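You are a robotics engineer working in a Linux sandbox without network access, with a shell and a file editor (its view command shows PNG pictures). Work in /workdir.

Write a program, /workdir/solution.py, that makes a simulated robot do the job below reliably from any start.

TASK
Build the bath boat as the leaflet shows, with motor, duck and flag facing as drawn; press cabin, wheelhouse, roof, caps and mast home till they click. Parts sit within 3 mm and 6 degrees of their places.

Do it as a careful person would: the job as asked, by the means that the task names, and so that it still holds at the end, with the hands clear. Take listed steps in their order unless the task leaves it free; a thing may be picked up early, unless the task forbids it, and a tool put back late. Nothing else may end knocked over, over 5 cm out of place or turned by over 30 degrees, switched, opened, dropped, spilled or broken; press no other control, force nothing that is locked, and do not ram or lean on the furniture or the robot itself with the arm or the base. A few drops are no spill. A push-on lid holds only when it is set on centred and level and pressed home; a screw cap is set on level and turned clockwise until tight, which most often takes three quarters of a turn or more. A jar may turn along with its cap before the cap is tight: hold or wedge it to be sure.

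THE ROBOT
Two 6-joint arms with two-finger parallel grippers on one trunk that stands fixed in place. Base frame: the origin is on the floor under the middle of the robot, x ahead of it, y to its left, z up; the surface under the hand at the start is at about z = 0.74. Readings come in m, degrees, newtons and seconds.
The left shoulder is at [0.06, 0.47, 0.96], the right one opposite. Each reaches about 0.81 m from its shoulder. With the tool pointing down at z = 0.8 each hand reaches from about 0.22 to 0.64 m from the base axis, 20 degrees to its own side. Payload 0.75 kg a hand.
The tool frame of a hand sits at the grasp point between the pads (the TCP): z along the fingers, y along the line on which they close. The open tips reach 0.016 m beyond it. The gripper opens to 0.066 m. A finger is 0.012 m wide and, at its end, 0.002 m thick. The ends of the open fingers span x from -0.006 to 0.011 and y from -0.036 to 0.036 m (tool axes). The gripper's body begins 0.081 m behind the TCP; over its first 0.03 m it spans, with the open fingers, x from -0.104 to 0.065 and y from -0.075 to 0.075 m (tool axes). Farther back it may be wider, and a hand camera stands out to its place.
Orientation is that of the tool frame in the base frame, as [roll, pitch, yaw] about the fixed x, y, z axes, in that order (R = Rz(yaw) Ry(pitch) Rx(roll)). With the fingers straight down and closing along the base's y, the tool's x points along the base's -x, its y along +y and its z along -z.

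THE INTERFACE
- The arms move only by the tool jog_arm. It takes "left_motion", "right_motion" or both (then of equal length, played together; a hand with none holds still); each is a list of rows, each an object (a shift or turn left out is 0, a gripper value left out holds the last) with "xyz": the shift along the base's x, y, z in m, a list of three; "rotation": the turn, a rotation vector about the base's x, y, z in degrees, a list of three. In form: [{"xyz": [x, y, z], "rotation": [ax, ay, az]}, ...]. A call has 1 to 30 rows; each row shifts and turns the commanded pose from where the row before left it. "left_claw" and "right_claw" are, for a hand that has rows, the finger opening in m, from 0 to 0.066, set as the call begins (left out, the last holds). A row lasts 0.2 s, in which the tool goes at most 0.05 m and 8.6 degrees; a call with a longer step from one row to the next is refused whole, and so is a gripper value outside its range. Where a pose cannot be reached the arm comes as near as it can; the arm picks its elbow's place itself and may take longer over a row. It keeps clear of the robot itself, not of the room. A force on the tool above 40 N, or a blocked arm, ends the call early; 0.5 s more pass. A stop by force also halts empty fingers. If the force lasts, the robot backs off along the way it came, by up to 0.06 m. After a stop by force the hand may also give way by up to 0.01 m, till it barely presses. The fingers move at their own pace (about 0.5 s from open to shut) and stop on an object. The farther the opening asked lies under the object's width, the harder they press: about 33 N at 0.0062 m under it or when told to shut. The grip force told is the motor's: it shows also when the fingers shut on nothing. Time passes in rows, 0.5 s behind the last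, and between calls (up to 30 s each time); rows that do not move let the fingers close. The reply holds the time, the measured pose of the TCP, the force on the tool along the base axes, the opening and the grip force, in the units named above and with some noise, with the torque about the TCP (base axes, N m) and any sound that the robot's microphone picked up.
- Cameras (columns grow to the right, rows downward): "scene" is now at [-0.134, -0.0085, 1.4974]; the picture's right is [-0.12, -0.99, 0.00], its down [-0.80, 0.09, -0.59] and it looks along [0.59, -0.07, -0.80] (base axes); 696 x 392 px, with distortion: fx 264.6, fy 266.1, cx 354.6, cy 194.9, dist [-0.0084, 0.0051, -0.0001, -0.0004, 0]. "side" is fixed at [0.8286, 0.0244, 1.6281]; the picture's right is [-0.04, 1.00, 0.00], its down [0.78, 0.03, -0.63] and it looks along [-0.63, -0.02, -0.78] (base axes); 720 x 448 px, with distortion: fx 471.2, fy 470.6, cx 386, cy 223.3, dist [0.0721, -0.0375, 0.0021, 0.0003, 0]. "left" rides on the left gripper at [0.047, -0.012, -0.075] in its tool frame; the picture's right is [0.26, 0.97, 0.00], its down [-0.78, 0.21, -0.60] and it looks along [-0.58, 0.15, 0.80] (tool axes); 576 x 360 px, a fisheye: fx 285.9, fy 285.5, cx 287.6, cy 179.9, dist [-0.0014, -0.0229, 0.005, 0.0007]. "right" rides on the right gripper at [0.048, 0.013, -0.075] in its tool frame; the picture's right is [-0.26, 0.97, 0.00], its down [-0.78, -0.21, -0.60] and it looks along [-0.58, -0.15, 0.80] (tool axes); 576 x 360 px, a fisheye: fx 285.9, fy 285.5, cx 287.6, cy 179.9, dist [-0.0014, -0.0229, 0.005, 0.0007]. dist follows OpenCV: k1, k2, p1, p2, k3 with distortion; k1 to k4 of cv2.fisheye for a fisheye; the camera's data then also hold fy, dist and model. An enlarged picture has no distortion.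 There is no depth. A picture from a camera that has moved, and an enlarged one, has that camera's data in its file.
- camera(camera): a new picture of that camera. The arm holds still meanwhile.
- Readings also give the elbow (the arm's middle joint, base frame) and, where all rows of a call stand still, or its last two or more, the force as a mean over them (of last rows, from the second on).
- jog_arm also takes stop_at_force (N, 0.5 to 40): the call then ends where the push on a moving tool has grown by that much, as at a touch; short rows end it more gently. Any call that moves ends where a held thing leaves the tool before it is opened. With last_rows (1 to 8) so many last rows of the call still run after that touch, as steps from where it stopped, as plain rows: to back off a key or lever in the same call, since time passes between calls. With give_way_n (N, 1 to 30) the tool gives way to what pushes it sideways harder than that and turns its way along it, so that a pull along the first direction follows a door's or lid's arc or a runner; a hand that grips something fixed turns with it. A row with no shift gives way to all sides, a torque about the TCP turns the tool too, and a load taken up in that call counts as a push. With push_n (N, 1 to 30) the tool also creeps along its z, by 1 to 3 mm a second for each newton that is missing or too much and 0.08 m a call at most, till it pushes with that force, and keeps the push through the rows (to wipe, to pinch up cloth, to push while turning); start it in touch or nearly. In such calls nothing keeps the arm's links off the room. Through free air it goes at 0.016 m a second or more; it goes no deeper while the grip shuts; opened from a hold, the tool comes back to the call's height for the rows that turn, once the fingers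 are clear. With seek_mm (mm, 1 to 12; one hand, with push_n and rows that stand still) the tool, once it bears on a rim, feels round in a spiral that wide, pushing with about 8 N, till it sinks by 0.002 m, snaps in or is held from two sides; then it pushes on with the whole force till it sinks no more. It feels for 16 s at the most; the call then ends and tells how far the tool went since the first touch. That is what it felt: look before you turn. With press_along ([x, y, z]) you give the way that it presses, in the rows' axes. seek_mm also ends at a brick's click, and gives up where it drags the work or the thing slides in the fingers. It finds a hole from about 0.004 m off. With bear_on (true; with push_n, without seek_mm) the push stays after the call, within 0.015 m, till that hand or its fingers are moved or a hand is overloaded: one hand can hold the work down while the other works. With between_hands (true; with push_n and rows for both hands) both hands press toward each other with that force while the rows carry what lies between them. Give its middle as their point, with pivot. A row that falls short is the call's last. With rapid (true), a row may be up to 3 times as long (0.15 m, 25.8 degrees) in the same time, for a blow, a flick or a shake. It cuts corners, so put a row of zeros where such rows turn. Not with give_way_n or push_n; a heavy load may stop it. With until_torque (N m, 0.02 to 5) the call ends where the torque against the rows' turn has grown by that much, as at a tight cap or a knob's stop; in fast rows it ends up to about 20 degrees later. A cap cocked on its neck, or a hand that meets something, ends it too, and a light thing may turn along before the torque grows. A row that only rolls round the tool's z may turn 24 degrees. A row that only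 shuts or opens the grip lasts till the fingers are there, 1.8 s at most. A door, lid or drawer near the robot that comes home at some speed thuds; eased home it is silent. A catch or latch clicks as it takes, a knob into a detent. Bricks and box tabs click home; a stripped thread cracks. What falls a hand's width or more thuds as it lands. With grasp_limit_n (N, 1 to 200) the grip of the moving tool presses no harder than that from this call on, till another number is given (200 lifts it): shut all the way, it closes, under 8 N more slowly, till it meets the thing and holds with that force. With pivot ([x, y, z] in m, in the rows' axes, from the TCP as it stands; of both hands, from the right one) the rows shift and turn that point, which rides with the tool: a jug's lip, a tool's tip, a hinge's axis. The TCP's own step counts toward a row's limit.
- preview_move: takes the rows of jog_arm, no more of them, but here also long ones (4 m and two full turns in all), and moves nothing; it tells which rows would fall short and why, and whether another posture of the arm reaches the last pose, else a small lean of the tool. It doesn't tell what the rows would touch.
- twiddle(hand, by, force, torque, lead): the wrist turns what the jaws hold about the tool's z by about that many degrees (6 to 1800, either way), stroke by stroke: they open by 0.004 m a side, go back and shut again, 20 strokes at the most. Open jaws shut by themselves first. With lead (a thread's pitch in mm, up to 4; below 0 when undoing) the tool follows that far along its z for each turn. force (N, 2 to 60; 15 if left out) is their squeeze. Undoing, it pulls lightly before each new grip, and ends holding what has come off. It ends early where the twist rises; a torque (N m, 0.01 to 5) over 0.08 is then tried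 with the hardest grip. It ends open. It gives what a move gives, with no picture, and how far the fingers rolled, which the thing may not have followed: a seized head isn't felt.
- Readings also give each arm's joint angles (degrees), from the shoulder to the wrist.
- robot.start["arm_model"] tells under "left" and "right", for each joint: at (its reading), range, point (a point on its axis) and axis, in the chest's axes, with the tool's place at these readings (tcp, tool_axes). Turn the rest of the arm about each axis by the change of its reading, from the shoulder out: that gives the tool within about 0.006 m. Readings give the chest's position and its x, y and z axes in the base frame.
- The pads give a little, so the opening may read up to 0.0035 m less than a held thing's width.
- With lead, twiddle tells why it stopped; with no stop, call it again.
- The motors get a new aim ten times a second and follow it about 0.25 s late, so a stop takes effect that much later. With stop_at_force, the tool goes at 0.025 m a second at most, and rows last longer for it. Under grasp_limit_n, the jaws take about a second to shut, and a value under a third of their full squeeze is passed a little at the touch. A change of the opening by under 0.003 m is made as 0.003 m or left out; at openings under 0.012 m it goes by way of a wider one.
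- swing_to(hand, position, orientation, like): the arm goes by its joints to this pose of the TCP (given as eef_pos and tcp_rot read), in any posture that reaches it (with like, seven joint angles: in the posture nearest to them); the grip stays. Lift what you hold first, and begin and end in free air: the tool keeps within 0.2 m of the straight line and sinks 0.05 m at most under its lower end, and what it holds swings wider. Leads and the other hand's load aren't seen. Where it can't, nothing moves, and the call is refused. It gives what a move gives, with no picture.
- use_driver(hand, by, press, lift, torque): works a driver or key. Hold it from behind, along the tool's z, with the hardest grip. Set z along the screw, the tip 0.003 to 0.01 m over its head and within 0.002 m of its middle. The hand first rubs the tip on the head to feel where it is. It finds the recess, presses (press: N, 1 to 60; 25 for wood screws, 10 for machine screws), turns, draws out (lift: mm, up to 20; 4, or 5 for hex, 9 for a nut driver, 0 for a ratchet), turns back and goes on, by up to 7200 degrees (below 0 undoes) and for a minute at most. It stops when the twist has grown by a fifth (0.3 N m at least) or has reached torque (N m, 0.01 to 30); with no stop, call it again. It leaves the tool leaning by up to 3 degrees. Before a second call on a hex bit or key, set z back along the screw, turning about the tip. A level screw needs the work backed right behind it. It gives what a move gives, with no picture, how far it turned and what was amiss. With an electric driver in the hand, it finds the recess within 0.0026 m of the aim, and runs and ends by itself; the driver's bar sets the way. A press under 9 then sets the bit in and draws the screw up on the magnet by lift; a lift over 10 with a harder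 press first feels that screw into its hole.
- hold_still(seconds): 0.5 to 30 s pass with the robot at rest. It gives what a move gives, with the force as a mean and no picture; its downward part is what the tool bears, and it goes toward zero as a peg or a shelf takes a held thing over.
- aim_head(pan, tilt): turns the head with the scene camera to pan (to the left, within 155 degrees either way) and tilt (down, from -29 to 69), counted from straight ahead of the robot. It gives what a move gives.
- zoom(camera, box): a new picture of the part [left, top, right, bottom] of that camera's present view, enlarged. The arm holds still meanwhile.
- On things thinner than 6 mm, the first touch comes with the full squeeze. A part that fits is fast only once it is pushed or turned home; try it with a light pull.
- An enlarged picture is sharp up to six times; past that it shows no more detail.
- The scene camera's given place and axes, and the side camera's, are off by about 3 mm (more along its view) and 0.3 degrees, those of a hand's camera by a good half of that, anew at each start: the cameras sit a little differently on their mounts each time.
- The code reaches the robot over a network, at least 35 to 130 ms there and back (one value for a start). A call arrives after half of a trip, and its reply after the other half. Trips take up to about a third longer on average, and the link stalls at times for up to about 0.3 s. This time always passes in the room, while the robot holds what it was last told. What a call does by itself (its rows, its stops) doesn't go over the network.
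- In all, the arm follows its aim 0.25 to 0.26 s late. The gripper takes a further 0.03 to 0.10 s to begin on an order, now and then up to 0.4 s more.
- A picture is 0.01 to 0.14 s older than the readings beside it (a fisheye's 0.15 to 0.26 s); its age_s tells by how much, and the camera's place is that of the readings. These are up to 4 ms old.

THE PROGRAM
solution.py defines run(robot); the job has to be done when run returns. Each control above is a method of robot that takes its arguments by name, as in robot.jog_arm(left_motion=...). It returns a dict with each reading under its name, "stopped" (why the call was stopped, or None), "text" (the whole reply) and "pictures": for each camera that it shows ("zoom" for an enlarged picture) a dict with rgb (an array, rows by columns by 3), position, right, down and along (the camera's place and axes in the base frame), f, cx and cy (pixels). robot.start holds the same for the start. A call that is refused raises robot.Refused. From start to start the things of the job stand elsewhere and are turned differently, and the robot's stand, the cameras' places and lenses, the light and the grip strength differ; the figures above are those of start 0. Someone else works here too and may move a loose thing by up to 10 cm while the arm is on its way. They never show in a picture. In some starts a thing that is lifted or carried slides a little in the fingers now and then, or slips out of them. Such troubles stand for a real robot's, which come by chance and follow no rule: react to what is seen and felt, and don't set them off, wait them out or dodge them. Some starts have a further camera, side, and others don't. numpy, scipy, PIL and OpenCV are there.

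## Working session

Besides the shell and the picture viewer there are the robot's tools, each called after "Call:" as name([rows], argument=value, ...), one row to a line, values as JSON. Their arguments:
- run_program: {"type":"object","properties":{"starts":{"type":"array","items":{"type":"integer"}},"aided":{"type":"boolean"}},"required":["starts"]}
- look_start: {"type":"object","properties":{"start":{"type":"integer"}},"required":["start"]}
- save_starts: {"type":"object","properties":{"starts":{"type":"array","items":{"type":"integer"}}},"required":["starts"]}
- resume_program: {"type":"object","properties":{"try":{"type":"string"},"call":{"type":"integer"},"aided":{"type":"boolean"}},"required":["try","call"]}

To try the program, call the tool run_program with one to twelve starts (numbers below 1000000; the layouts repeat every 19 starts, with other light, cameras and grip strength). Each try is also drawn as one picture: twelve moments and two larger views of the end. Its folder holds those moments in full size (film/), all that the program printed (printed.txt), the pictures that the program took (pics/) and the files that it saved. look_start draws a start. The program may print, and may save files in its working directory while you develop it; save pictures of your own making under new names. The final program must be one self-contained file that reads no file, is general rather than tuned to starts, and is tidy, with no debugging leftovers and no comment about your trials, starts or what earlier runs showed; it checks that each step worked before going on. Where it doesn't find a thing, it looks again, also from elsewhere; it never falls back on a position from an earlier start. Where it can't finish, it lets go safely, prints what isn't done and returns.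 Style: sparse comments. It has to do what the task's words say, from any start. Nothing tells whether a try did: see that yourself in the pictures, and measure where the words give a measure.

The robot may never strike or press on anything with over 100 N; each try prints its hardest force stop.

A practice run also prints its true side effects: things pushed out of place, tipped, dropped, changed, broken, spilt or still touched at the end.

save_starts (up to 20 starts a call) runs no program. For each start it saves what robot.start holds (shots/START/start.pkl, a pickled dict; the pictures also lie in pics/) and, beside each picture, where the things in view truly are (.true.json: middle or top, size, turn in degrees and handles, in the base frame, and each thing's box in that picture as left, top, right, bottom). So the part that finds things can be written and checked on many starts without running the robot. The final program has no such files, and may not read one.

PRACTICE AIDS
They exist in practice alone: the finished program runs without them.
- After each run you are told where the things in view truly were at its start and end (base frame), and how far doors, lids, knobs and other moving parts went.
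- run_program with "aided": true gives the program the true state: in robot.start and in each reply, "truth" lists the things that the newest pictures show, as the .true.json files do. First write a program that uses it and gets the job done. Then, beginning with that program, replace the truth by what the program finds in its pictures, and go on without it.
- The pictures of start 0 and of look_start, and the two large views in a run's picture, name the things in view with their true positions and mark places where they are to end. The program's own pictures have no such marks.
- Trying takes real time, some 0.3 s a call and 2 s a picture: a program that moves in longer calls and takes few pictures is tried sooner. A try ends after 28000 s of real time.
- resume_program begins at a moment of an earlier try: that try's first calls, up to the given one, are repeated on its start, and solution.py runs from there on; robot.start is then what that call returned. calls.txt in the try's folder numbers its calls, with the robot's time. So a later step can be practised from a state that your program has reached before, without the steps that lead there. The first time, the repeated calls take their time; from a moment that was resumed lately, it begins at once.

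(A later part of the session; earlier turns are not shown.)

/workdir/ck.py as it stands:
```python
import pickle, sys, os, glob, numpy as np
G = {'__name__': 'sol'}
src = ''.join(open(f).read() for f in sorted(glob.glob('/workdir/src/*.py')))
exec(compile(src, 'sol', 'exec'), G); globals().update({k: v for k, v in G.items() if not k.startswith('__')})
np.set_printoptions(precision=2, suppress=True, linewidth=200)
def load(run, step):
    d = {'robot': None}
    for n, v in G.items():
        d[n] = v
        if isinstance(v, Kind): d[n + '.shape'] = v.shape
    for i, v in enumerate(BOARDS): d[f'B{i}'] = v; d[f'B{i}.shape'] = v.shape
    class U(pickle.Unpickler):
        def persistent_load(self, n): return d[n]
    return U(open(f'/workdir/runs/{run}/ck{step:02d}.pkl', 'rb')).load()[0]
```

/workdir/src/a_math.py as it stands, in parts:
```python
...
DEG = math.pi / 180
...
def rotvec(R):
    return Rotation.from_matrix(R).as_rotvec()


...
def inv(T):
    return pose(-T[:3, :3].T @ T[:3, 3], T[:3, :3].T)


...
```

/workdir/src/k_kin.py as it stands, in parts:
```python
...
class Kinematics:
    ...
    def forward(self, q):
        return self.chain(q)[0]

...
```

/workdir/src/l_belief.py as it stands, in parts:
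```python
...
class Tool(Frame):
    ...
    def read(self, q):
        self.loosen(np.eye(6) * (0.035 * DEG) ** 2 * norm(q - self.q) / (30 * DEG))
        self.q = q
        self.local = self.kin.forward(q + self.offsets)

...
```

```bash
cd /workdir; export OMP_NUM_THREADS=1 OPENBLAS_NUM_THREADS=1; python3 wheel2.py 033 2>&1 | grep -v -i "warn\|ret = " | cut -d'|' -f1,2 | sed 's/(n300)//g; s/first half.*//'; for d in runs/033_*; do echo "$d: $(grep -a 'SITS paddle wheel' $d/log.txt | grep -av '\[-\?[0-9]\{2,\}\.[0-9], ' | tail -2 | cut -d' ' -f5-8 | tr '\n' ';') looks-after-engage $(awk '/ENGAGED/,/RELEASE/' $d/log.txt | grep -ac LOOK) $(grep -a TROUBLE $d/log.txt | tr '\n' ';')"; done
```

```text
  print(d[5:],'belief/refit',*row,f'| truth mean {s.mean():+.1f} (n{len(s)}) 
033_start44 belief/refit +2.6/+2.7 +1.5/+1.7 -0.0/+0.1 +1.5/+1.6 | truth mean +1.0 (n1) 
033_start45 belief/refit +1.5/+1.3 +0.8/+0.7 -1.0/-1.1 +0.6/+0.8 | truth mean +0.5 (n1) 
033_start46 belief/refit -1.8/-1.8 -2.9/-2.8 -2.7/-2.7 -0.6/-0.3 | truth mean -0.5 (n1) 
033_start47 belief/refit -1.3/-1.0 +0.6/+0.7 +0.8/+0.9 -0.1/-0.1 | truth mean +0.5 (n1) 
033_start48 belief/refit +1.8/+1.9 +0.7/+0.6 -0.5/-0.6 +1.3/+1.3 | truth mean +2.0 (n1) 
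033_start49 belief/refit +1.0/+1.0 +1.4/+1.5 +2.8/+2.7 +1.2/+1.2 | truth mean +1.1 (n1) 
033_start50 belief/refit +3.1/+3.2 +0.9/+1.0 +0.3/+0.2 -0.6/-0.7 | truth mean -0.1 (n1) 
033_start54 belief/refit -1.8/-2.0 +0.7/+0.7 -0.6/-0.7 +1.0/+1.1 | truth mean +1.0 (n1) 
033_start58 belief/refit +0.8/+0.8 +0.7/+0.7 +0.6/+0.7 +0.1/+0.1 | truth mean -1.0 (n1) 
033_start60 belief/refit -1.9/-1.7 -1.9/-1.7 -1.9/-1.7 -1.0/-1.1 | truth mean -0.2 (n1) 
033_start61 belief/refit -2.7/-2.6 -0.9/-1.0 -0.6/-0.6 -0.4/-0.5 | truth mean -1.1 (n1) 
033_start64 belief/refit -0.1/-0.2 +1.2/+1.1 +0.5/+0.5 +0.5/+0.5 | truth mean +0.6 (n1) 
runs/033_start44: True [0.2, 1.5, 0.1]; looks-after-engage 1 
runs/033_start45: True [-0.3, 0.6, 0.1]; looks-after-engage 2 
runs/033_start46: False [-1.3, -2.8, 0.0];True [0.5, -0.6, 0.6]; looks-after-engage 9 [162] TROUBLE the boat has moved;
runs/033_start47: True [-0.8, -0.1, -0.0]; looks-after-engage 3 [108] TROUBLE the boat has shifted;[143] TROUBLE the boat has shifted;
runs/033_start48: True [-0.1, 1.3, 0.4]; looks-after-engage 4 
runs/033_start49: True [0.4, 1.2, 0.3]; looks-after-engage 5 
runs/033_start50: True [-0.1, -0.6, 0.3]; looks-after-engage 1 
runs/033_start54: False [-0.1, 2.4, -0.9];True [0.5, 1.0, 0.0]; looks-after-engage 5 [72] TROUBLE stopped in row 4 (right hand): the held thing left the tool; the commanded pose is now the measured one;[160] TROUBLE the paddle wheel hangs askew in the fingers;[178] TROUBLE no way to take the paddle wheel to its place;
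runs/033_start58: True [0.4, 0.1, 0.3]; looks-after-engage 5 
runs/033_start60: True [1.0, -1.0, 0.1]; looks-after-engage 5 
runs/033_start61: True [-0.0, -0.4, 0.3]; looks-after-engage 1 
runs/033_start64: True [-0.0, 0.5, 0.1]; looks-after-engage 1 
```

```bash
cd /workdir; for s in 60 49 46; do echo "=== $s"; awk '/ENGAGED/,/SITS/' runs/033_start$s/log.txt | grep -av "fit \|LOOK\|= paddle" | sed 's/ sd .*true/ true/' | cut -c1-150 | head -48; done
```

```text
=== 60
[125]   ENGAGED aside [0. 0. 0.]
[126]   l go p[0.2984, 0.089, 0.8043] off [-0.4, -0.8, -0.6] [-0.1, -0.1, -0.1] F [-1, 1, 3] w42.8 T q ++---+
[126]       miss [0.4, 0.9, 0.6] [-0.8, -0.5, 0.0] h 2.4
[127]     = hull at [0.3, -0.0177, 0.7631] yaw -89.5 tilt 0.1 true [0.3, -0.013, 0.763] -89.0 0
[127]     in hand [1.0, 0.1, -0.9] [1.0, -1.0, 0.3] offset [-1.8, 0.7, 2.7] tilt 1.0
[128]   l go p[0.2984, 0.09, 0.8035] off [-0.2, 0.4, -1.3] [0.1, 0.4, 0.3] F [0, 0, 2] w42.8 T q 0+-+0-
[128]       miss [0.4, -0.5, 1.3] [-0.9, -0.6, -0.3] h 1.7
[129]     = hull at [0.3, -0.0169, 0.7631] yaw -89.3 tilt 0.1 true [0.3, -0.013, 0.763] -89.0 0
[129]     in hand [0.9, 0.2, -1.0] [0.9, -1.1, 0.3] offset [-1.6, 1.0, 1.6] tilt 1.0
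[130]   l go p[0.2977, 0.092, 0.8015] off [-0.8, 1.6, -3.2] [0.3, 0.2, 0.1] F [0, -2, 2] w42.8 T q 0+-++-
[130]       miss [0.9, -1.8, 3.3] [-1.0, -0.5, -0.1] h -0.3
[131]     = hull at [0.3001, -0.016, 0.7631] yaw -89.3 tilt 0.1 true [0.3, -0.011, 0.766] -89.0 2
[131]     in hand [1.0, 0.2, -0.9] [0.9, -1.0, 0.3] offset [-2.1, 2.0, -0.6] tilt 1.2
[132]   l go p[0.2976, 0.093, 0.8012] off [-0.8, 1.9, -3.4] [0.3, 0.3, -0.0] F [-3, 3, 1] w42.8 T q -+-++-
[132]       miss [1.0, -2.0, 3.6] [-1.4, -0.7, 0.1] h -0.6
[133]     = hull at [0.3001, -0.0142, 0.7631] yaw -89.1 tilt 0.1 true [0.3, -0.01, 0.766] -89.0 2
[133]     in hand [1.0, 0.2, -0.9] [0.9, -0.9, 0.3] offset [-2.1, 1.6, -0.8] tilt 1.6
[134]   l go p[0.2976, 0.0935, 0.801] off [-0.5, 0.8, -3.6] [0.0, 0.2, -0.1] F [2, -4, 0] w42.8 T q -+-++-
[134]       miss [0.6, -0.8, 3.9] [-1.7, -0.6, 0.3] h -0.9
[135]     = hull at [0.3001, -0.0137, 0.7631] yaw -89.1 tilt 0.1 true [0.3, -0.009, 0.765] -89.0 2
[135]     in hand [1.0, 0.2, -0.9] [0.9, -1.0, 0.3] offset [-2.1, 1.7, -0.7] tilt 1.8
[135]   DRAG [-2.1, 1.7, -0.7]
[135]   RELEASE at -0.7
[136]   l grip 54.0 -> 53.7 F [-1, 2, -1] 0.1
[137]   l go p[0.2976, 0.0962, 0.808] off [-0.3, 1.4, 0.4] [0.4, 0.1, -0.1] F [-4, 6, -1] w53.7  q -+--++
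[137]       miss [0.2, -1.4, 1.7] [-1.4, -0.7, -0.0] 
[138]   l go p[0.2994, 0.0919, 0.8409] off [1.8, -3.1, 9.2] [-0.7, -0.6, 0.1] F [5, -7, -4] w53.7  q 0-0-++
[138]       miss [-2.0, 3.2, -9.2] [0.5, 0.4, -0.2] 
[139]   l grip 66.0 -> 65.8 F [3, -5, -4] 0.0
[140]     = hull at [0.3007, -0.013, 0.7631] yaw -87.2 tilt 0.1 true [0.3, -0.009, 0.763] -87.0 0
[140] PUT done, snapped False
[140] SITS paddle wheel True [1.0, -1.0, 0.1] [-0.0, -0.0, -0.2]
=== 49
[119]   ENGAGED aside [0. 0. 0.]
[120]   l go p[0.3033, 0.0612, 0.8057] off [1.4, -2.5, 2.0] [-0.6, -0.3, 0.1] F [-2, 3, 3] w42.9 T q 0+++++
[120]       miss [-1.7, 2.7, -1.9] [0.1, 0.3, -0.1] h 4.9
[121]     = hull at [0.3014, -0.0501, 0.763] yaw -90.4 tilt 0.1 true [0.298, -0.052, 0.763] -91.0 0
[121]     in hand [-2.8, -0.3, -2.2] [1.0, -2.0, -0.3] offset [2.0, -0.5, 4.7] tilt 0.4
[122]   l go p[0.3022, 0.0602, 0.8047] off [0.0, -0.8, 1.0] [-0.1, 0.0, -0.1] F [-2, 5, 2] w42.9 T q 0++-++
[122]       miss [-0.1, 0.9, -1.0] [0.0, -0.1, 0.1] h 4.0
[123]     = hull at [0.3013, -0.0511, 0.763] yaw -90.4 tilt 0.1 true [0.298, -0.053, 0.763] -91.0 0
[123]     in hand [-2.8, -0.3, -2.2] [1.0, -2.0, -0.3] offset [0.9, -0.9, 3.9] tilt 0.2
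[124]   l go p[0.3027, 0.0594, 0.805] off [0.4, -0.6, 1.2] [-0.3, -0.1, -0.1] F [-5, 9, 2] w42.9 T q 0++0+0
[124]       miss [-0.4, 0.7, -1.3] [0.0, -0.2, 0.1] h 4.3
[125]     = hull at [0.3012, -0.0519, 0.763] yaw -90.6 tilt 0.1 true [0.298, -0.054, 0.763] -91.0 0
[125]     in hand [-2.8, -0.3, -2.2] [1.1, -2.0, -0.3] offset [0.9, -0.9, 4.4] tilt 0.1
[126]   l go p[0.3031, 0.0578, 0.8049] off [0.5, -1.4, 1.3] [-0.5, -0.1, 0.1] F [-4, 7, 3] w42.9 T q 0++0++
[126]       miss [-0.6, 1.6, -1.2] [0.5, -0.1, -0.2] h 4.2
[127]     = hull at [0.301, -0.054, 0.763] yaw -90.7 tilt 0.1 true [0.298, -0.056, 0.763] -91.0 0
[127]     in hand [-2.8, -0.3, -2.2] [0.9, -2.0, -0.3] offset [1.3, -0.9, 4.3] tilt 0.5
[128]   l go p[0.3045, 0.0565, 0.8051] off [2.0, -1.0, 1.5] [-0.5, -0.4, 0.2] F [-3, 7, 1] w42.9 T q 0++-++
[128]       miss [-2.3, 1.1, -1.4] [0.8, 0.4, -0.4] h 4.4
[129]     = hull at [0.3016, -0.0551, 0.763] yaw -90.6 tilt 0.1 true [0.298, -0.057, 0.763] -91.0 0
[129]     in hand [-2.8, -0.3, -2.2] [1.0, -2.0, -0.3] offset [2.7, -1.2, 4.3] tilt 0.8
[130]   l go p[0.3032, 0.052, 0.8041] off [0.5, -4.7, 3.4] [-1.0, -0.5, -0.2] F [3, -4, 2] w42.9 T q +++-++
[130]       miss [-0.8, 4.8, -3.3] [1.7, 0.9, 0.2] h 3.3
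[131]   shake 0.002 [-2.0, 3.0, 1.0] h 2.2 ([0.0, -6.8, 2.2], [2.1, 0.9, 0.6]) 
[132]   l go p[0.3025, 0.0525, 0.8005] off [-0.2, -4.1, 2.2] [-1.0, -0.2, -0.2] F [-3, 4, 4] w42.9 T q +++++-
[132]       miss [-0.0, 4.3, -2.1] [1.5, 0.6, 0.2] h -0.3
[132]   DRAG [0.0, -4.3, -0.3]
[132]   RELEASE at -0.3
[133]   l grip 54.0 -> 53.8 F [-2, 4, 4] 0.1
[134]   l go p[0.3054, 0.0506, 0.8062] off [1.3, -2.8, 0.4] [-0.8, -0.5, 0.3] F [-6, 12, 1] w53.8  q ++--++
[134]       miss [-1.6, 2.9, 1.8] [-0.1, -0.0, -0.4] 
[135]   l go p[0.3053, 0.0502, 0.8332] off [2.0, -3.2, 3.4] [-0.4, -0.3, 0.2] F [0, 0, -6] w53.8  q +-0-++
[135]       miss [-2.2, 3.3, -3.3] [0.1, -0.0, -0.3] 
[136]   l grip 66.0 -> 65.9 F [-1, 2, -6] 0.0
[137]     = hull at [0.3015, -0.061, 0.763] yaw -90.4 tilt 0.1 true [0.298, -0.063, 0.763] -91.0 0
[137] PUT done, snapped False
[137] SITS paddle wheel True [0.4, 1.2, 0.3] [0.2, 0.0, -0.2]
=== 46
[124]   ENGAGED aside [0. 0. 0.]
[125]   l go p[0.4051, 0.0792, 0.8078] off [-0.1, -0.1, 0.6] [0.0, -0.0, -0.1] F [9, -11, -2] w42.8 T q 00++--
[125]       miss [0.6, -0.3, -1.5] [2.3, 2.5, 0.4] h 4.5
[126]     = hull at [0.3295, -0.0003, 0.7632] yaw -134.9 tilt 0.1 true [0.333, 0.001, 0.763] -135.0 0
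[126]     in hand [-0.9, 0.4, 0.1] [-0.1, -0.2, 0.2] offset [-1.5, 1.7, 4.8] tilt 3.3
[127]   l go p[0.4037, 0.0808, 0.8048] off [-1.0, 1.0, -2.6] [0.3, 0.2, -0.1] F [8, -9, -2] w42.8 T q -0+---
[127]       miss [1.8, -1.6, 1.5] [2.3, 2.5, 0.4] h 1.5
[128]     = hull at [0.3294, -0.0, 0.7631] yaw -134.7 tilt 0.1 true [0.333, 0.001, 0.763] -135.0 0
[128]     in hand [-0.9, 0.5, 0.1] [-0.0, -0.2, 0.2] offset [-2.2, 2.3, 1.6] tilt 3.3
[129]   l go p[0.4046, 0.0792, 0.8058] off [0.2, -1.0, -0.9] [-0.3, -0.1, 0.4] F [0, 1, -4] w42.8 T q 00-00-
[129]       miss [0.3, 0.7, 0.5] [2.7, 2.9, -0.1] h 2.5
[130]     = hull at [0.3293, -0.0001, 0.7631] yaw -134.7 tilt 0.1 true [0.333, 0.001, 0.763] -135.0 0
[130]     in hand [-0.9, 0.5, 0.1] [-0.2, -0.2, 0.2] offset [-0.9, 0.8, 2.8] tilt 3.9
[131]   l go p[0.4048, 0.0785, 0.8064] off [0.5, -1.7, -0.0] [-0.2, 0.1, -0.1] F [-1, 0, -4] w42.8 T q -0-00+
[131]       miss [0.0, 1.5, -0.2] [3.0, 2.9, 0.3] h 3.2
[132]     = hull at [0.3289, -0.0003, 0.7631] yaw -134.8 tilt 0.1 true [0.332, 0.001, 0.763] -135.0 0
[132]     in hand [-0.9, 0.5, 0.1] [-0.1, -0.2, 0.2] offset [-0.7, 0.1, 3.3] tilt 4.0
[133]   l go p[0.4048, 0.0798, 0.8044] off [-1.2, 1.5, 1.0] [0.1, -0.0, 0.1] F [-10, 12, 1] w42.8 T q ++--++
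[133]       miss [1.2, -1.6, -1.0] [-0.1, 0.0, -0.1] h 1.0
[134]   l go p[0.4057, 0.08, 0.8043] off [-0.2, 1.7, 1.7] [0.0, -0.1, 0.2] F [-11, 12, 1] w42.8 T q 0+--++
[134]       miss [0.2, -1.8, -1.6] [-0.1, 0.1, -0.2] h 0.9
[134]   DRAG [-0.2, 1.8, 0.9]
[134]   RELEASE at 0.9
[135]   l grip 54.0 -> 53.8 F [-10, 11, 1] 0.1
[136]   l go p[0.4047, 0.0821, 0.8057] off [-1.2, 2.4, -4.3] [0.2, 0.1, -0.0] F [-8, 9, 0] w53.8  q 0+--++
[136]       miss [1.2, -2.3, 5.8] [-0.8, -0.6, 0.0] 
[137]   l go p[0.4075, 0.0794, 0.8381] off [1.6, -0.6, 4.6] [0.1, -0.4, 0.3] F [-1, 2, -6] w53.8  q 0---++
[137]       miss [-1.7, 0.4, -4.6] [-0.0, 0.3, -0.4] 
[138]   l grip 66.0 -> 65.8 F [3, -4, -5] 0.1
[139]     = hull at [0.3296, 0.0009, 0.7631] yaw -134.6 tilt 0.1 true [0.333, 0.002, 0.763] -135.0 0
[139] PUT done, snapped False
[139] SITS paddle wheel False [-1.3, -2.8, 0.0] [-0.1, -0.0, -0.0]
[196]   ENGAGED aside [0. 0. 0.]
[197]   l go p[0.3999, 0.0752, 0.8111] off [1.4, -1.3, 1.5] [-0.5, -0.4, -0.1] F [1, -2, 3] w42.8 T q 0+-++-
[197]       miss [-1.6, 1.5, -1.4] [-1.3, -0.5, 0.0] h 4.4
[198]     = hull at [0.3235, -0.0026, 0.7632] yaw -132.1 tilt 0.0 true [0.327, -0.001, 0.763] -133.0 0
[198]     in hand [-2.0, 0.5, 0.6] [-0.4, -2.9, -0.3] offset [1.4, -1.1, 4.6] tilt 1.5
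[199]   l go p[0.398, 0.0779, 0.8076] off [0.7, -0.1, -2.1] [0.0, -0.1, -0.0] F [5, -6, 3] w42.8 T q 0+--+-
[199]       miss [-0.7, 0.1, 2.0] [-1.7, -0.8, -0.0] h 1.0
[200]     turn_to roof [2.4, 4.8, 2.9] [1.5, -1.4, 0.8]
[200]     = hull at [0.3238, -0.0026, 0.7631] yaw -132.1 tilt 0.0 true [0.327, -0.001, 0.764] -133.0 0
[200]     in hand [-2.0, 0.5, 0.6] [-0.3, -3.0, -0.3] offset [-0.8, 1.4, 0.9] tilt 2.1
[201]   l go p[0.3977, 0.0787, 0.8065] off [0.2, 0.6, -2.7] [0.2, -0.0, -0.0] F [2, -2, 2] w42.8 T q 0+--+0
[201]       miss [-0.2, -0.7, 2.9] [-1.9, -0.9, -0.1] h 0.1
[202]     find_again hull True
[202]     = hull at [0.324, -0.0031, 0.7658] yaw -131.8 tilt 1.9 true [0.328, -0.001, 0.766] -132.0 2
[202]     in hand [-2.0, 0.4, 0.5] [-0.2, -3.1, -0.2] offset [-0.7, 2.0, 0.8] tilt 3.6
[203]   l go p[0.3978, 0.0807, 0.806] off [-0.5, 1.7, -2.3] [0.3, 0.4, 0.2] F [-2, 2, 2] w42.8 T q ++--++
```

```bash
cd /workdir; for s in 47 54; do echo "=== $s"; grep -a "PLAN\|TROUBLE\|PICK\|PUT\|SETDOWN\|LETGO\|BERTH\|LOSE\|TOW\|= hull\|SITS\|TEXT" runs/033_start$s/log.txt | sed 's/ sd .*true/ true/' | cut -c1-150; done
```

```text
=== 47
[54] BERTH
[54] PICK hull
[57]     = hull at [0.4126, -0.0364, 0.7632] yaw -8.8 tilt 0.1 true [0.415, -0.034, 0.763] -9.0 0
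[61]     = hull at [0.4126, -0.0364, 0.7632] yaw -8.8 tilt 0.1 true [0.415, -0.034, 0.763] -9.0 0
[70] SETDOWN hull
[74]     = hull at [0.3311, -0.0275, 0.7934] yaw -135.1 tilt 0.6 true [0.335, -0.025, 0.793] -135.0 1
[77]     = hull at [0.3306, -0.0296, 0.7759] yaw -134.9 tilt 0.6 true [0.334, -0.027, 0.775] -135.0 0
[84]     = hull at [0.3296, -0.0309, 0.7632] yaw -135.0 tilt 0.1 true [0.334, -0.029, 0.763] -135.0 0
[84] BERTH done [0.33, -0.031, 0.763]
[84] SITS paddle wheel False [-206.6, -130.8, 1.8] [0.1, 0.0, 36.9]
[84] PLAN paddle wheel left final True cost 0.3 lean 1->0 w44 goal [0.41, 0.049, 0.774]  t 0
[84] SITS paddle wheel False [-206.6, -130.8, 1.8] [0.1, 0.0, 36.9]
[84] PICK paddle wheel
[101] PUT paddle wheel
[105]     = hull at [0.3292, -0.0315, 0.7631] yaw -134.8 tilt 0.0 true [0.334, -0.029, 0.763] -135.0 0
[108]     = hull at [0.3166, -0.0441, 0.7637] yaw -134.6 tilt 0.2 true [0.335, -0.028, 0.769] -135.0 4
[108] TROUBLE the boat has shifted
[109] SITS paddle wheel False [-19.4, 5.8, 33.5] [0.3, -0.0, -0.1]
[109] PLAN paddle wheel left final False cost 2.8 lean 3->3 w44 goal [0.32, 0.16, 0.775] hold t 204.1
[109] SETDOWN paddle wheel
[123] SITS paddle wheel False [-46.6, -142.5, 0.9] [-0.0, -0.0, -0.3]
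[123] PLAN paddle wheel left final True cost 0.3 lean 5->0 w44 goal [0.396, 0.036, 0.774]  t 0
[123] SITS paddle wheel False [-46.6, -142.5, 0.9] [-0.0, -0.0, -0.3]
[123] PICK paddle wheel
[139] PUT paddle wheel
[143]     = hull at [0.3294, -0.0312, 0.7632] yaw -134.9 tilt 0.1 true [0.334, -0.029, 0.763] -135.0 0
[143] TROUBLE the boat has shifted
[144] SITS paddle wheel False [18.8, 6.5, 45.7] [0.0, 0.0, 0.9]
[144] PLAN paddle wheel left final True cost 0.3 lean 0->0 w44 goal [0.409, 0.049, 0.774] hold t 264.3
[144] PUT paddle wheel
[148]     = hull at [0.3294, -0.0311, 0.7632] yaw -134.9 tilt 0.1 true [0.334, -0.029, 0.763] -135.0 0
[151]     = hull at [0.3295, -0.0311, 0.7631] yaw -135.0 tilt 0.1 true [0.334, -0.029, 0.763] -135.0 0
[154]     = hull at [0.3295, -0.0311, 0.7631] yaw -135.0 tilt 0.0 true [0.334, -0.029, 0.763] -135.0 0
[161]     = hull at [0.3296, -0.0306, 0.7631] yaw -135.1 tilt 0.0 true [0.334, -0.029, 0.763] -135.0 0
[163]     = hull at [0.3298, -0.0305, 0.7631] yaw -135.2 tilt 0.0 true [0.335, -0.028, 0.763] -135.0 0
[165]     = hull at [0.3306, -0.0297, 0.7631] yaw -135.2 tilt 0.0 true [0.335, -0.028, 0.763] -135.0 0
[172]     = hull at [0.3317, -0.0298, 0.7631] yaw -134.5 tilt 0.1 true [0.336, -0.028, 0.763] -134.0 0
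[172] PUT done, snapped False
[172] SITS paddle wheel True [-0.8, -0.1, -0.0] [0.2, 0.0, 0.1]
=== 54
[56] BERTH
[56] PICK hull
[59]     = hull at [0.4262, -0.1194, 0.7632] yaw 74.0 tilt 0.0 true [0.426, -0.117, 0.763] 74.0 0
[63]     = hull at [0.4263, -0.1194, 0.7632] yaw 74.0 tilt 0.0 true [0.426, -0.117, 0.763] 74.0 0
[71] SETDOWN hull
[72]    TEXT stopped in row 4 (right hand): the held thing left the tool; the commanded pose is now the measured one ['stopped in row 4 (right hand): 
[72] TROUBLE stopped in row 4 (right hand): the held thing left the tool; the commanded pose is now the measured one
[75] LOSE hull
[94] PICK hull
[98]     = hull at [0.431, -0.1202, 0.7632] yaw 77.9 tilt 0.0 true [0.43, -0.119, 0.763] 78.0 0
[102]     = hull at [0.431, -0.1203, 0.7632] yaw 77.9 tilt 0.0 true [0.43, -0.119, 0.763] 78.0 0
[111] SETDOWN hull
[115]     = hull at [0.3202, -0.0276, 0.7947] yaw 0.3 tilt 0.9 true [0.319, -0.025, 0.794] 0.0 1
[118]     = hull at [0.3162, -0.0271, 0.7766] yaw 0.3 tilt 0.4 true [0.315, -0.025, 0.776] 0.0 1
[126]     = hull at [0.3163, -0.0306, 0.7632] yaw 0.1 tilt 0.0 true [0.315, -0.028, 0.763] 0.0 0
[126] BERTH done [0.316, -0.031, 0.763]
[126] SITS paddle wheel False [215.0, 267.4, 0.8] [0.1, -0.0, -74.7]
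[126] PLAN paddle wheel left final True cost 0.3 lean 0->0 w44 goal [0.203, -0.031, 0.774]  t 0
[126] SITS paddle wheel False [215.0, 267.4, 0.8] [0.1, -0.0, -74.7]
[126] PICK paddle wheel
[143] PUT paddle wheel
[147]     = hull at [0.3163, -0.0307, 0.7633] yaw -0.1 tilt 0.1 true [0.315, -0.028, 0.763] 0.0 0
[150]     = hull at [0.3162, -0.0306, 0.7633] yaw -0.0 tilt 0.0 true [0.315, -0.028, 0.763] 0.0 0
[153]     = hull at [0.3162, -0.0306, 0.7633] yaw -0.1 tilt 0.0 true [0.315, -0.028, 0.763] 0.0 0
[160]     = hull at [0.316, -0.0304, 0.7633] yaw 0.0 tilt 0.0 true [0.315, -0.028, 0.763] 0.0 0
[160] TROUBLE the paddle wheel hangs askew in the fingers
[161] LETGO
[161] SETDOWN paddle wheel
[173] SITS paddle wheel False [-0.3, 2.1, -7.2] [-0.0, 0.0, 0.2]
[173] NOPLAN paddle wheel
[178] TROUBLE no way to take the paddle wheel to its place
[178] SITS paddle wheel False [-0.1, 2.4, -0.9] [0.5, 0.0, 0.0]
[178] PLAN paddle wheel left final True cost 0.6 lean 1->5 w44 goal [0.203, -0.031, 0.774]  t 0
[178] SITS paddle wheel False [-0.1, 2.4, -0.9] [0.5, 0.0, 0.0]
[178] PICK paddle wheel
[194] PUT paddle wheel
[198]     = hull at [0.3159, -0.0305, 0.7632] yaw 0.0 tilt 0.1 true [0.315, -0.027, 0.763] 0.0 0
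[201]     = hull at [0.3158, -0.0305, 0.7632] yaw 0.0 tilt 0.1 true [0.315, -0.028, 0.763] 0.0 0
[204]     = hull at [0.3158, -0.0305, 0.7632] yaw 0.0 tilt 0.1 true [0.315, -0.028, 0.763] 0.0 0
[211]     = hull at [0.3157, -0.0303, 0.7632] yaw 0.0 tilt 0.1 true [0.315, -0.028, 0.763] 0.0 0
[213]     = hull at [0.3158, -0.0302, 0.7632] yaw 0.0 tilt 0.1 true [0.315, -0.028, 0.763] 0.0 0
[219]     = hull at [0.316, -0.0305, 0.7632] yaw -0.2 tilt 0.1 true [0.315, -0.028, 0.763] 0.0 0
[219] PUT done, snapped False
[219] SITS paddle wheel True [0.5, 1.0, 0.0] [0.3, 0.0, -0.0]
```

```bash
cd /workdir; export OMP_NUM_THREADS=1 OPENBLAS_NUM_THREADS=1; cat > creep.py <<'E'
import pickle,glob,sys,re,numpy as np
np.set_printoptions(precision=3,suppress=True,linewidth=200)
D=180/np.pi; rows=[]
for d in sorted(sum([glob.glob(f'runs/{r}*') for r in sys.argv[1:]],[])):
    if not glob.glob(d+'/sends.pkl'): continue
    S={s['call']:s for s in pickle.load(open(d+'/sends.pkl','rb'))}
    log=open(d+'/log.txt').read()
    P={int(m[1]):np.array(eval(m[2])) for m in re.finditer(r'\[(\d+)\]   [lr] go p(\[.*?\])',log)}
    for f in sorted(glob.glob(d+'/look*.pkl')):
        p=pickle.load(open(f,'rb')); c=p['call']-1; s=S.get(c)
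        if s and c in P and s['arm']==p['arm'] and len(s['orders']) and p['held']:
            rows.append((p['q']-s['q'], s['q']-s['pre'][1], p['tool'][:3,3]-P[c], s['orders'][-1]-s['q']))
dq,mv,dp,lag=(np.array(c) for c in zip(*rows)); print(len(dq))
print('rms photo-reply deg',np.sqrt((dq**2).mean(0))*D)
print('mean along last motion',(dq*np.sign(mv)).mean(0)*D)
print('rms tool shift at look mm',np.sqrt((dp**2).mean(0))*1e3, 'p90',np.percentile(np.abs(dp),90,axis=0)*1e3)
E
python3 creep.py 030_start48; python3 creep.py 029 033; python3 - <<'E'
import pickle,numpy as np
np.set_printoptions(precision=4,suppress=True,linewidth=200)
S={s['call']:s for s in pickle.load(open('/workdir/runs/030_start48/sends.pkl','rb'))}
for n in (48,49,50):
    p=pickle.load(open(f'/workdir/runs/030_start48/look{n:03d}.pkl','rb')); s=S[p['call']-1]
    print(n,p['tool'][:3,3],np.degrees(p['q']),np.degrees(s['q']),np.degrees(s['orders'][-1]))
E
```

```text
61
rms photo-reply deg [0.127 0.232 0.451 0.136 0.282 0.214]
mean along last motion [-0.019 -0.004 -0.106 -0.042 -0.06   0.022]
rms tool shift at look mm [1.096 0.964 0.296] p90 [1.719 1.681 0.483]
789
rms photo-reply deg [0.099 0.212 0.391 0.098 0.196 0.131]
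mean along last motion [-0.006 -0.011 -0.035 -0.003 -0.013 -0.011]
rms tool shift at look mm [0.769 0.948 0.409] p90 [1.285 1.588 0.581]
48 [0.3398 0.1075 0.8462] [-52.4128  28.8953  90.6401  -0.4194  58.5313  41.7159] [-52.6554  28.8643  90.6972  -0.2773  58.6517  41.3721] [-53.2624  29.9679  90.4569   1.0423  57.8214  40.5751]
49 [0.3375 0.1087 0.8299] [-53.0026  30.0146  92.2735   0.7867  55.6335  40.5887] [-53.254   29.9937  92.3068   0.8602  55.7701  40.2584] [-53.8301  30.9984  92.4249   2.5046  54.5214  38.7764]
50 [0.3359 0.111  0.8196] [-53.1906  30.5197  93.7161   1.3582  53.4803  39.6848] [-53.4435  30.5028  93.7753   1.4592  53.5576  39.3938] [-53.9888  31.4694  93.5297   3.2196  52.6796  37.9927]
```

```bash
cd /workdir; export OMP_NUM_THREADS=1 OPENBLAS_NUM_THREADS=1; cat src/k_kin.py; cat > creep2.py <<'E'
from ck import *
import re
np.set_printoptions(precision=2,suppress=True,linewidth=200)
for d in sorted(sum([glob.glob(f'runs/{r}*') for r in sys.argv[1:]],[])):
    if not glob.glob(d+'/ck*.pkl'): continue
    b=load(d[5:],int(sorted(glob.glob(d+'/ck*.pkl'))[0][-6:-4])); A={a.name:a for a in b.arms}
    S={s['call']:s for s in pickle.load(open(d+'/sends.pkl','rb'))}; R={'left':[],'right':[]}
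    for f in sorted(glob.glob(d+'/look*.pkl')):
        p=pickle.load(open(f,'rb')); s=S.get(p['call']-1)
        if s and s['arm']==p['arm']:
            k=A[p['arm']].kin; M=inv(k.forward(s['q']))@k.forward(p['q']); R[p['arm']].append(np.r_[M[:3,3]*1e3,rotvec(M[:3,:3])/DEG])
    for n,r in R.items():
        if len(r)>4: print(d[5:],n[0],len(r),'median',np.median(r,0),'spread',1.48*np.median(np.abs(r-np.median(r,0)),0),'mount',A[n].mount[:3,3]*1e3)
E
python3 creep2.py 029 030; cat runs/030_start48/pics/$(ls runs/030_start48/pics | grep zoom.json | sed -n 60p); echo; cat start0/pics/000_left.json
```

```text
# ---------------------------------------------------------------- the arms' geometry

class Kinematics:
    """Closed-form model of one arm: waist, shoulder, elbow and a three-axis wrist."""

    def __init__(self, model, chest):
        used = [0, 1, 3, 4, 5, 6]
        points = np.array(model["point"])[used]
        self.shoulder = points[1] + np.round(chest, 3)
        side = float(np.sign(model["axis"][0][2]))
        self.signs = np.array([side, 1, 1, side, 1, side])
        limits = np.radians(np.array(model["range"])[used]) * self.signs[:, None]
        self.low, self.high = limits.min(1), limits.max(1)
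        upper = points[2] - points[1]
        self.upper = norm(upper)
        out = rz(side * model["at"][0] * DEG) @ EX
        self.crook = math.atan2(upper @ out, upper[2]) - model["at"][1] * DEG
        self.fore = norm(points[4] - points[2])
        self.hand = norm(np.array(model["tcp"]) - points[4])

    def chain(self, q):
        R0 = rz(q[0])
        R2 = R0 @ ry(q[1] + q[2])
        R3 = R2 @ rz(q[3])
        R = R3 @ ry(q[4]) @ rz(q[5])
        elbow = self.shoulder + self.upper * (R0 @ ry(q[1] + self.crook))[:, 2]
        wrist = elbow + self.fore * R2[:, 2]
        axes = np.array([EZ, R0[:, 1], R0[:, 1], R2[:, 2], R3[:, 1], R[:, 2]])
        points = np.array([self.shoulder, self.shoulder, elbow, wrist, wrist, wrist])
        return pose(wrist + self.hand * R[:, 2], R), axes, points

    def forward(self, q):
        return self.chain(q)[0]

    def jacobian(self, q):
        T, axes, points = self.chain(q)
        return np.vstack([np.cross(axes, T[:3, 3] - points).T, axes.T])

    def solve(self, T):
        """Joint angles for any number of tool poses; out of reach, the elbow is straight."""
        x, y, z = np.moveaxis(T[..., :3, 3] - self.hand * T[..., :3, 2] - self.shoulder, -1, 0)
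        c = np.clip((x * x + y * y + z * z - self.upper ** 2 - self.fore ** 2) / (2 * self.upper * self.fore), -1, 1)
        waist, bend = np.arctan2(y, x), np.arccos(c)
        lean = np.arctan2(np.hypot(x, y), z) - np.arctan2(self.fore * np.sin(bend), self.upper + self.fore * c)
        cw, sw, cp, sp = np.cos(waist), np.sin(waist), np.cos(lean + bend), np.sin(lean + bend)
        forearm = np.stack([cw * cp, sw * cp, -sp, -sw, cw, 0 * c, cw * sp, sw * sp, cp], -1)
        W = forearm.reshape(*c.shape, 3, 3) @ T[..., :3, :3]
        return np.stack([waist, lean - self.crook, bend + self.crook, np.arctan2(W[..., 1, 2], W[..., 0, 2]),
                         np.arccos(W[..., 2, 2].clip(-1, 1)), np.arctan2(W[..., 2, 1], -W[..., 2, 0])], -1)

    def nearest(self, T, near):
        return near + wrap(self.solve(T) - near)
029_start43 l 82 median [-0.97 -0.5  -0.   -0.05 -0.01 -0.02] spread [0.47 0.47 0.12 0.09 0.04 0.04] mount [ 48.23 -12.61 -75.9 ]
029_start43 r 62 median [ 0.59 -0.28  0.07  0.03  0.13  0.02] spread [0.32 0.34 0.2  0.05 0.09 0.03] mount [ 46.63  12.4  -76.11]
029_start44 l 72 median [ 0.23  0.6   0.18 -0.04  0.06  0.04] spread [0.52 1.27 0.15 0.04 0.03 0.04] mount [ 46.54 -13.12 -76.11]
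029_start44 r 63 median [-0.48 -0.11 -0.25  0.   -0.02  0.04] spread [0.4  0.25 0.14 0.04 0.04 0.03] mount [ 47.63  12.84 -75.98]
029_start45 l 70 median [-0.33  0.8   0.21 -0.    0.03  0.01] spread [0.7  0.74 0.18 0.04 0.04 0.03] mount [ 46.83 -13.57 -76.23]
029_start45 r 62 median [-0.76 -0.09 -0.08 -0.04  0.    0.  ] spread [0.58 0.3  0.24 0.04 0.04 0.03] mount [ 47.53  12.74 -76.18]
029_start46 l 67 median [ 0.58 -1.38 -0.24  0.06  0.05 -0.05] spread [0.56 0.74 0.21 0.05 0.04 0.04] mount [ 47.13 -11.67 -75.65]
029_start46 r 65 median [ 0.35 -0.18  0.2   0.04  0.01  0.04] spread [0.28 0.23 0.17 0.06 0.06 0.04] mount [ 46.97  12.27 -76.35]
029_start47 l 77 median [ 0.67 -0.3  -0.45 -0.03 -0.16 -0.  ] spread [1.   0.59 0.22 0.07 0.13 0.03] mount [ 46.45 -11.9  -75.82]
029_start47 r 67 median [ 0.05  0.75 -0.07 -0.15 -0.07  0.02] spread [0.4  0.33 0.16 0.05 0.07 0.05] mount [ 47.33  12.   -76.2 ]
029_start48 l 58 median [ 1.16  0.5   0.09 -0.08 -0.12  0.04] spread [1.16 1.15 0.2  0.08 0.07 0.04] mount [ 45.94 -12.95 -76.19]
029_start48 r 5 median [-0.28  0.59 -0.06 -0.05  0.03  0.01] spread [0.17 0.11 0.19 0.04 0.08 0.05] mount [ 48.13  12.5  -76.  ]
029_start49 l 52 median [-0.86  1.   -0.02 -0.06  0.09  0.03] spread [0.61 0.42 0.19 0.04 0.05 0.04] mount [ 47.56 -13.47 -75.86]
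029_start49 r 67 median [ 0.06 -0.49  0.15  0.03 -0.02  0.05] spread [0.24 0.32 0.17 0.05 0.04 0.04] mount [ 46.8  13.  -76.2]
029_start50 l 60 median [-1.11  0.83  0.17  0.   -0.01  0.  ] spread [0.44 0.43 0.14 0.04 0.05 0.04] mount [ 47.61 -13.72 -75.99]
029_start50 r 60 median [-0.16 -0.39 -0.    0.01 -0.06  0.03] spread [0.49 0.2  0.15 0.05 0.04 0.03] mount [ 47.11  12.92 -76.16]
029_start51 l 48 median [ 1.26 -0.08  0.01 -0.03 -0.    0.01] spread [0.67 0.7  0.22 0.03 0.04 0.04] mount [ 46.28 -11.92 -75.97]
029_start51 r 81 median [0.07 0.72 0.14 0.   0.03 0.04] spread [0.3  0.33 0.18 0.05 0.05 0.03] mount [ 47.37  11.87 -76.17]
029_start52 l 66 median [ 0.61 -0.09  0.02 -0.02  0.02  0.01] spread [0.8  0.8  0.21 0.08 0.08 0.04] mount [ 46.54 -11.88 -76.03]
029_start52 r 62 median [-0.42  0.36 -0.1  -0.1   0.09 -0.05] spread [0.27 0.59 0.2  0.06 0.07 0.03] mount [ 47.74  12.28 -75.95]
029_start53 l 82 median [-0.77 -0.01  0.14  0.05  0.05 -0.  ] spread [0.64 0.68 0.23 0.05 0.05 0.03] mount [ 48.01 -13.39 -76.21]
029_start53 r 83 median [-0.   -0.83 -0.04  0.04 -0.03 -0.04] spread [0.46 0.65 0.2  0.09 0.04 0.03] mount [ 47.08  12.98 -76.29]
029_start54 l 63 median [ 0.1  -0.29 -0.14 -0.01 -0.05 -0.02] spread [0.39 0.86 0.18 0.05 0.07 0.04] mount [ 47.04 -11.62 -75.86]
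029_start54 r 74 median [-0.1   0.47  0.06 -0.01 -0.06  0.  ] spread [0.25 0.5  0.14 0.04 0.06 0.03] mount [ 47.25  12.15 -76.31]
030_start48 l 85 median [ 0.65  1.28  0.06 -0.04 -0.12  0.05] spread [0.6  0.54 0.22 0.06 0.07 0.03] mount [ 45.94 -12.95 -76.19]
030_start48 r 66 median [-0.57  0.7   0.02 -0.1   0.02  0.01] spread [0.35 0.27 0.22 0.06 0.05 0.04] mount [ 48.13  12.5  -76.  ]
030_start53 l 88 median [-0.75  0.39  0.16  0.06  0.05  0.  ] spread [0.81 1.06 0.26 0.06 0.06 0.04] mount [ 48.01 -13.39 -76.21]
030_start53 r 71 median [-0.08 -0.73 -0.03  0.03 -0.02 -0.03] spread [0.38 0.72 0.19 0.06 0.04 0.03] mount [ 47.08  12.98 -76.29]
030_start54 l 58 median [ 0.18 -0.26 -0.13 -0.02 -0.03 -0.03] spread [0.47 0.85 0.16 0.04 0.05 0.04] mount [ 47.04 -11.62 -75.86]
030_start54 r 70 median [-0.18  0.25  0.1   0.01 -0.04 -0.  ] spread [0.33 0.48 0.19 0.05 0.06 0.03] mount [ 47.25  12.15 -76.31]
{"position": [0.3212, -0.1329, 0.9413], "right": [-0.9623, 0.2721, 0.0052], "down": [0.2261, 0.7889, 0.5714], "along": [0.1513, 0.551, -0.8207], "f": 320.6, "cx": 286.8, "cy": 287.6, "age_s": 0.203}
{"position": [0.302, 0.2163, 1.1367], "right": [-0.2541, 0.9671, 0.01], "down": [0.7812, 0.1991, 0.5917], "along": [0.5702, 0.1582, -0.8061], "f": 285.9, "cx": 287.6, "cy": 179.9, "fy": 285.5, "dist": [-0.0014, -0.0229, 0.005, 0.0007], "model": "fisheye", "age_s": 0.193}
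```

```bash
cd /workdir; export OMP_NUM_THREADS=1 OPENBLAS_NUM_THREADS=1; cat > creep3.py <<'E'
from ck import *
np.set_printoptions(precision=2,suppress=True,linewidth=220)
for d in sorted(sum([glob.glob(f'runs/{r}*') for r in sys.argv[1:]],[])):
    if not glob.glob(d+'/ck*.pkl'): continue
    b=load(d[5:],int(sorted(glob.glob(d+'/ck*.pkl'))[0][-6:-4])); A={a.name:a for a in b.arms}
    S={s['call']:s for s in pickle.load(open(d+'/sends.pkl','rb'))}; R={'left':[],'right':[]}
    for f in sorted(glob.glob(d+'/look*.pkl')):
        p=pickle.load(open(f,'rb')); s=S.get(p['call']-1)
        if s and s['arm']==p['arm']:
            a=A[p['arm']]; R[p['arm']].append((a.kin.forward(s['q']),a.kin.forward(p['q'])@a.mount))
    for n,r in R.items():
        if len(r)<20: continue
        T,C=(np.array(c) for c in zip(*r))
        H=np.vstack([np.c_[t[:3,:3],np.eye(3)] for t in T]); y=(C[:,:3,3]-T[:,:3,3]).ravel()*1e3
        x=np.linalg.lstsq(H,y,rcond=None)[0]; res=(y-H@x).reshape(-1,3)
        old=(y-H[:,:3]@A[n].mount[:3,3]*1e3).reshape(-1,3)
        w=np.array([rotvec(c[:3,:3]@(t@A[n].mount)[:3,:3].T) for t,c in zip(T,C)]).ravel()/DEG
        u=np.linalg.lstsq(H,w,rcond=None)[0]
        print(d[5:],n[0],'mount',x[:3],'base offset',x[3:],'rms',old.std(0),'->',res.std(0),'| turn: tool',u[:3],'base',u[3:],'rms',w.reshape(-1,3).std(0),'->',(w-H@u).reshape(-1,3).std(0))
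E
python3 creep3.py 029_start4[3-9] 030
```

```text
029_start43 l mount [ 47.13 -12.49 -75.47] base offset [-0.96  0.03  0.47] rms [0.49 0.85 0.44] -> [0.15 0.16 0.17] | turn: tool [-0.01  0.03 -0.02] base [-0.04 -0.07 -0.01] rms [0.04 0.04 0.03] -> [0.03 0.03 0.03]
029_start43 r mount [ 47.12  12.48 -75.55] base offset [0.4  0.03 0.59] rms [0.27 0.42 0.26] -> [0.15 0.16 0.19] | turn: tool [-0.01  0.13  0.02] base [-0.04 -0.07  0.  ] rms [0.1  0.07 0.03] -> [0.02 0.03 0.03]
029_start44 l mount [ 47.13 -12.48 -75.38] base offset [ 0.81 -0.65  0.57] rms [0.69 0.54 0.21] -> [0.17 0.16 0.18] | turn: tool [-0.03  0.06  0.02] base [ 0.01 -0.03 -0.02] rms [0.05 0.06 0.03] -> [0.03 0.03 0.03]
029_start44 r mount [ 47.14  12.49 -75.47] base offset [-0.4   0.25  0.73] rms [0.34 0.48 0.2 ] -> [0.19 0.15 0.17] | turn: tool [-0.01 -0.    0.03] base [ 0.01 -0.03 -0.01] rms [0.03 0.03 0.03] -> [0.03 0.03 0.03]
029_start45 l mount [ 47.17 -12.47 -75.52] base offset [ 0.67 -0.95  0.53] rms [0.71 0.85 0.2 ] -> [0.18 0.16 0.18] | turn: tool [-0.01  0.02 -0.  ] base [-0.    0.01 -0.01] rms [0.04 0.04 0.03] -> [0.03 0.03 0.03]
029_start45 r mount [ 47.13  12.49 -75.4 ] base offset [-0.39  0.38  0.92] rms [0.37 0.36 0.2 ] -> [0.19 0.15 0.17] | turn: tool [-0.03  0.   -0.02] base [ 0.    0.02 -0.02] rms [0.04 0.03 0.03] -> [0.03 0.03 0.03]
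029_start46 l mount [ 47.12 -12.52 -75.37] base offset [-0.23  0.96  0.53] rms [0.54 0.62 0.17] -> [0.16 0.17 0.18] | turn: tool [ 0.06  0.03 -0.  ] base [0.06 0.01 0.03] rms [0.06 0.04 0.04] -> [0.03 0.02 0.03]
029_start46 r mount [ 47.11  12.49 -75.43] base offset [ 0.19 -0.41  0.69] rms [0.27 0.31 0.22] -> [0.17 0.17 0.18] | turn: tool [0.08 0.02 0.08] base [0.06 0.03 0.05] rms [0.05 0.07 0.04] -> [0.03 0.03 0.03]
029_start47 l mount [ 47.1  -12.51 -75.44] base offset [0.91 0.68 0.59] rms [0.44 0.74 0.24] -> [0.16 0.15 0.15] | turn: tool [-0.08 -0.12 -0.04] base [-0.03  0.11 -0.05] rms [0.11 0.09 0.04] -> [0.03 0.03 0.03]
029_start47 r mount [ 47.1   12.48 -75.39] base offset [-0.35 -0.38  0.85] rms [0.36 0.34 0.2 ] -> [0.16 0.15 0.13] | turn: tool [-0.07 -0.13 -0.04] base [-0.02  0.12 -0.05] rms [0.07 0.09 0.04] -> [0.03 0.03 0.03]
029_start48 l mount [ 47.17 -12.52 -75.43] base offset [ 1.07 -0.52  0.61] rms [0.82 1.   0.37] -> [0.14 0.16 0.17] | turn: tool [-0.07 -0.11  0.06] base [-0.05  0.05  0.01] rms [0.1  0.09 0.04] -> [0.03 0.03 0.03]
029_start49 l mount [ 47.11 -12.53 -75.5 ] base offset [-0.33 -0.76  0.4 ] rms [0.65 0.82 0.22] -> [0.15 0.16 0.17] | turn: tool [-0.05  0.09  0.06] base [-0.03 -0.02  0.03] rms [0.07 0.09 0.03] -> [0.03 0.03 0.03]
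029_start49 r mount [ 47.17  12.48 -75.44] base offset [0.09 0.41 0.59] rms [0.4  0.43 0.18] -> [0.17 0.15 0.15] | turn: tool [-0.   -0.03  0.07] base [-0.04 -0.03  0.02] rms [0.03 0.04 0.03] -> [0.03 0.03 0.03]
030_start48 l mount [ 47.15 -12.48 -75.45] base offset [ 1.1  -0.47  0.6 ] rms [0.69 1.03 0.35] -> [0.16 0.17 0.15] | turn: tool [-0.06 -0.1   0.05] base [-0.05  0.06  0.  ] rms [0.09 0.07 0.03] -> [0.03 0.03 0.03]
030_start48 r mount [ 47.51  12.61 -75.14] base offset [-0.48  0.16  0.89] rms [0.33 0.48 0.23] -> [0.15 0.16 0.15] | turn: tool [-0.06 -0.03 -0.01] base [-0.05  0.07 -0.01] rms [0.03 0.06 0.04] -> [0.03 0.03 0.03]
030_start53 l mount [ 47.15 -12.49 -75.46] base offset [-0.73 -1.01  0.62] rms [0.79 0.9  0.38] -> [0.16 0.15 0.17] | turn: tool [ 0.08  0.03 -0.06] base [ 0.06  0.   -0.07] rms [0.06 0.06 0.04] -> [0.03 0.03 0.03]
030_start53 r mount [ 47.13  12.47 -75.57] base offset [0.24 0.55 0.79] rms [0.4  0.41 0.17] -> [0.16 0.15 0.16] | turn: tool [ 0.01 -0.01 -0.1 ] base [ 0.05 -0.01 -0.08] rms [0.04 0.03 0.03] -> [0.03 0.03 0.03]
030_start54 l mount [ 47.15 -12.5  -75.37] base offset [0.17 1.06 0.62] rms [0.52 0.72 0.17] -> [0.16 0.16 0.15] | turn: tool [-0.02 -0.05 -0.1 ] base [ 0.    0.06 -0.08] rms [0.05 0.06 0.04] -> [0.03 0.03 0.03]
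030_start54 r mount [ 47.11  12.51 -75.52] base offset [-0.01 -0.44  0.65] rms [0.32 0.37 0.2 ] -> [0.19 0.17 0.17] | turn: tool [ 0.01 -0.05 -0.09] base [-0.    0.05 -0.09] rms [0.04 0.05 0.03] -> [0.03 0.03 0.03]
```

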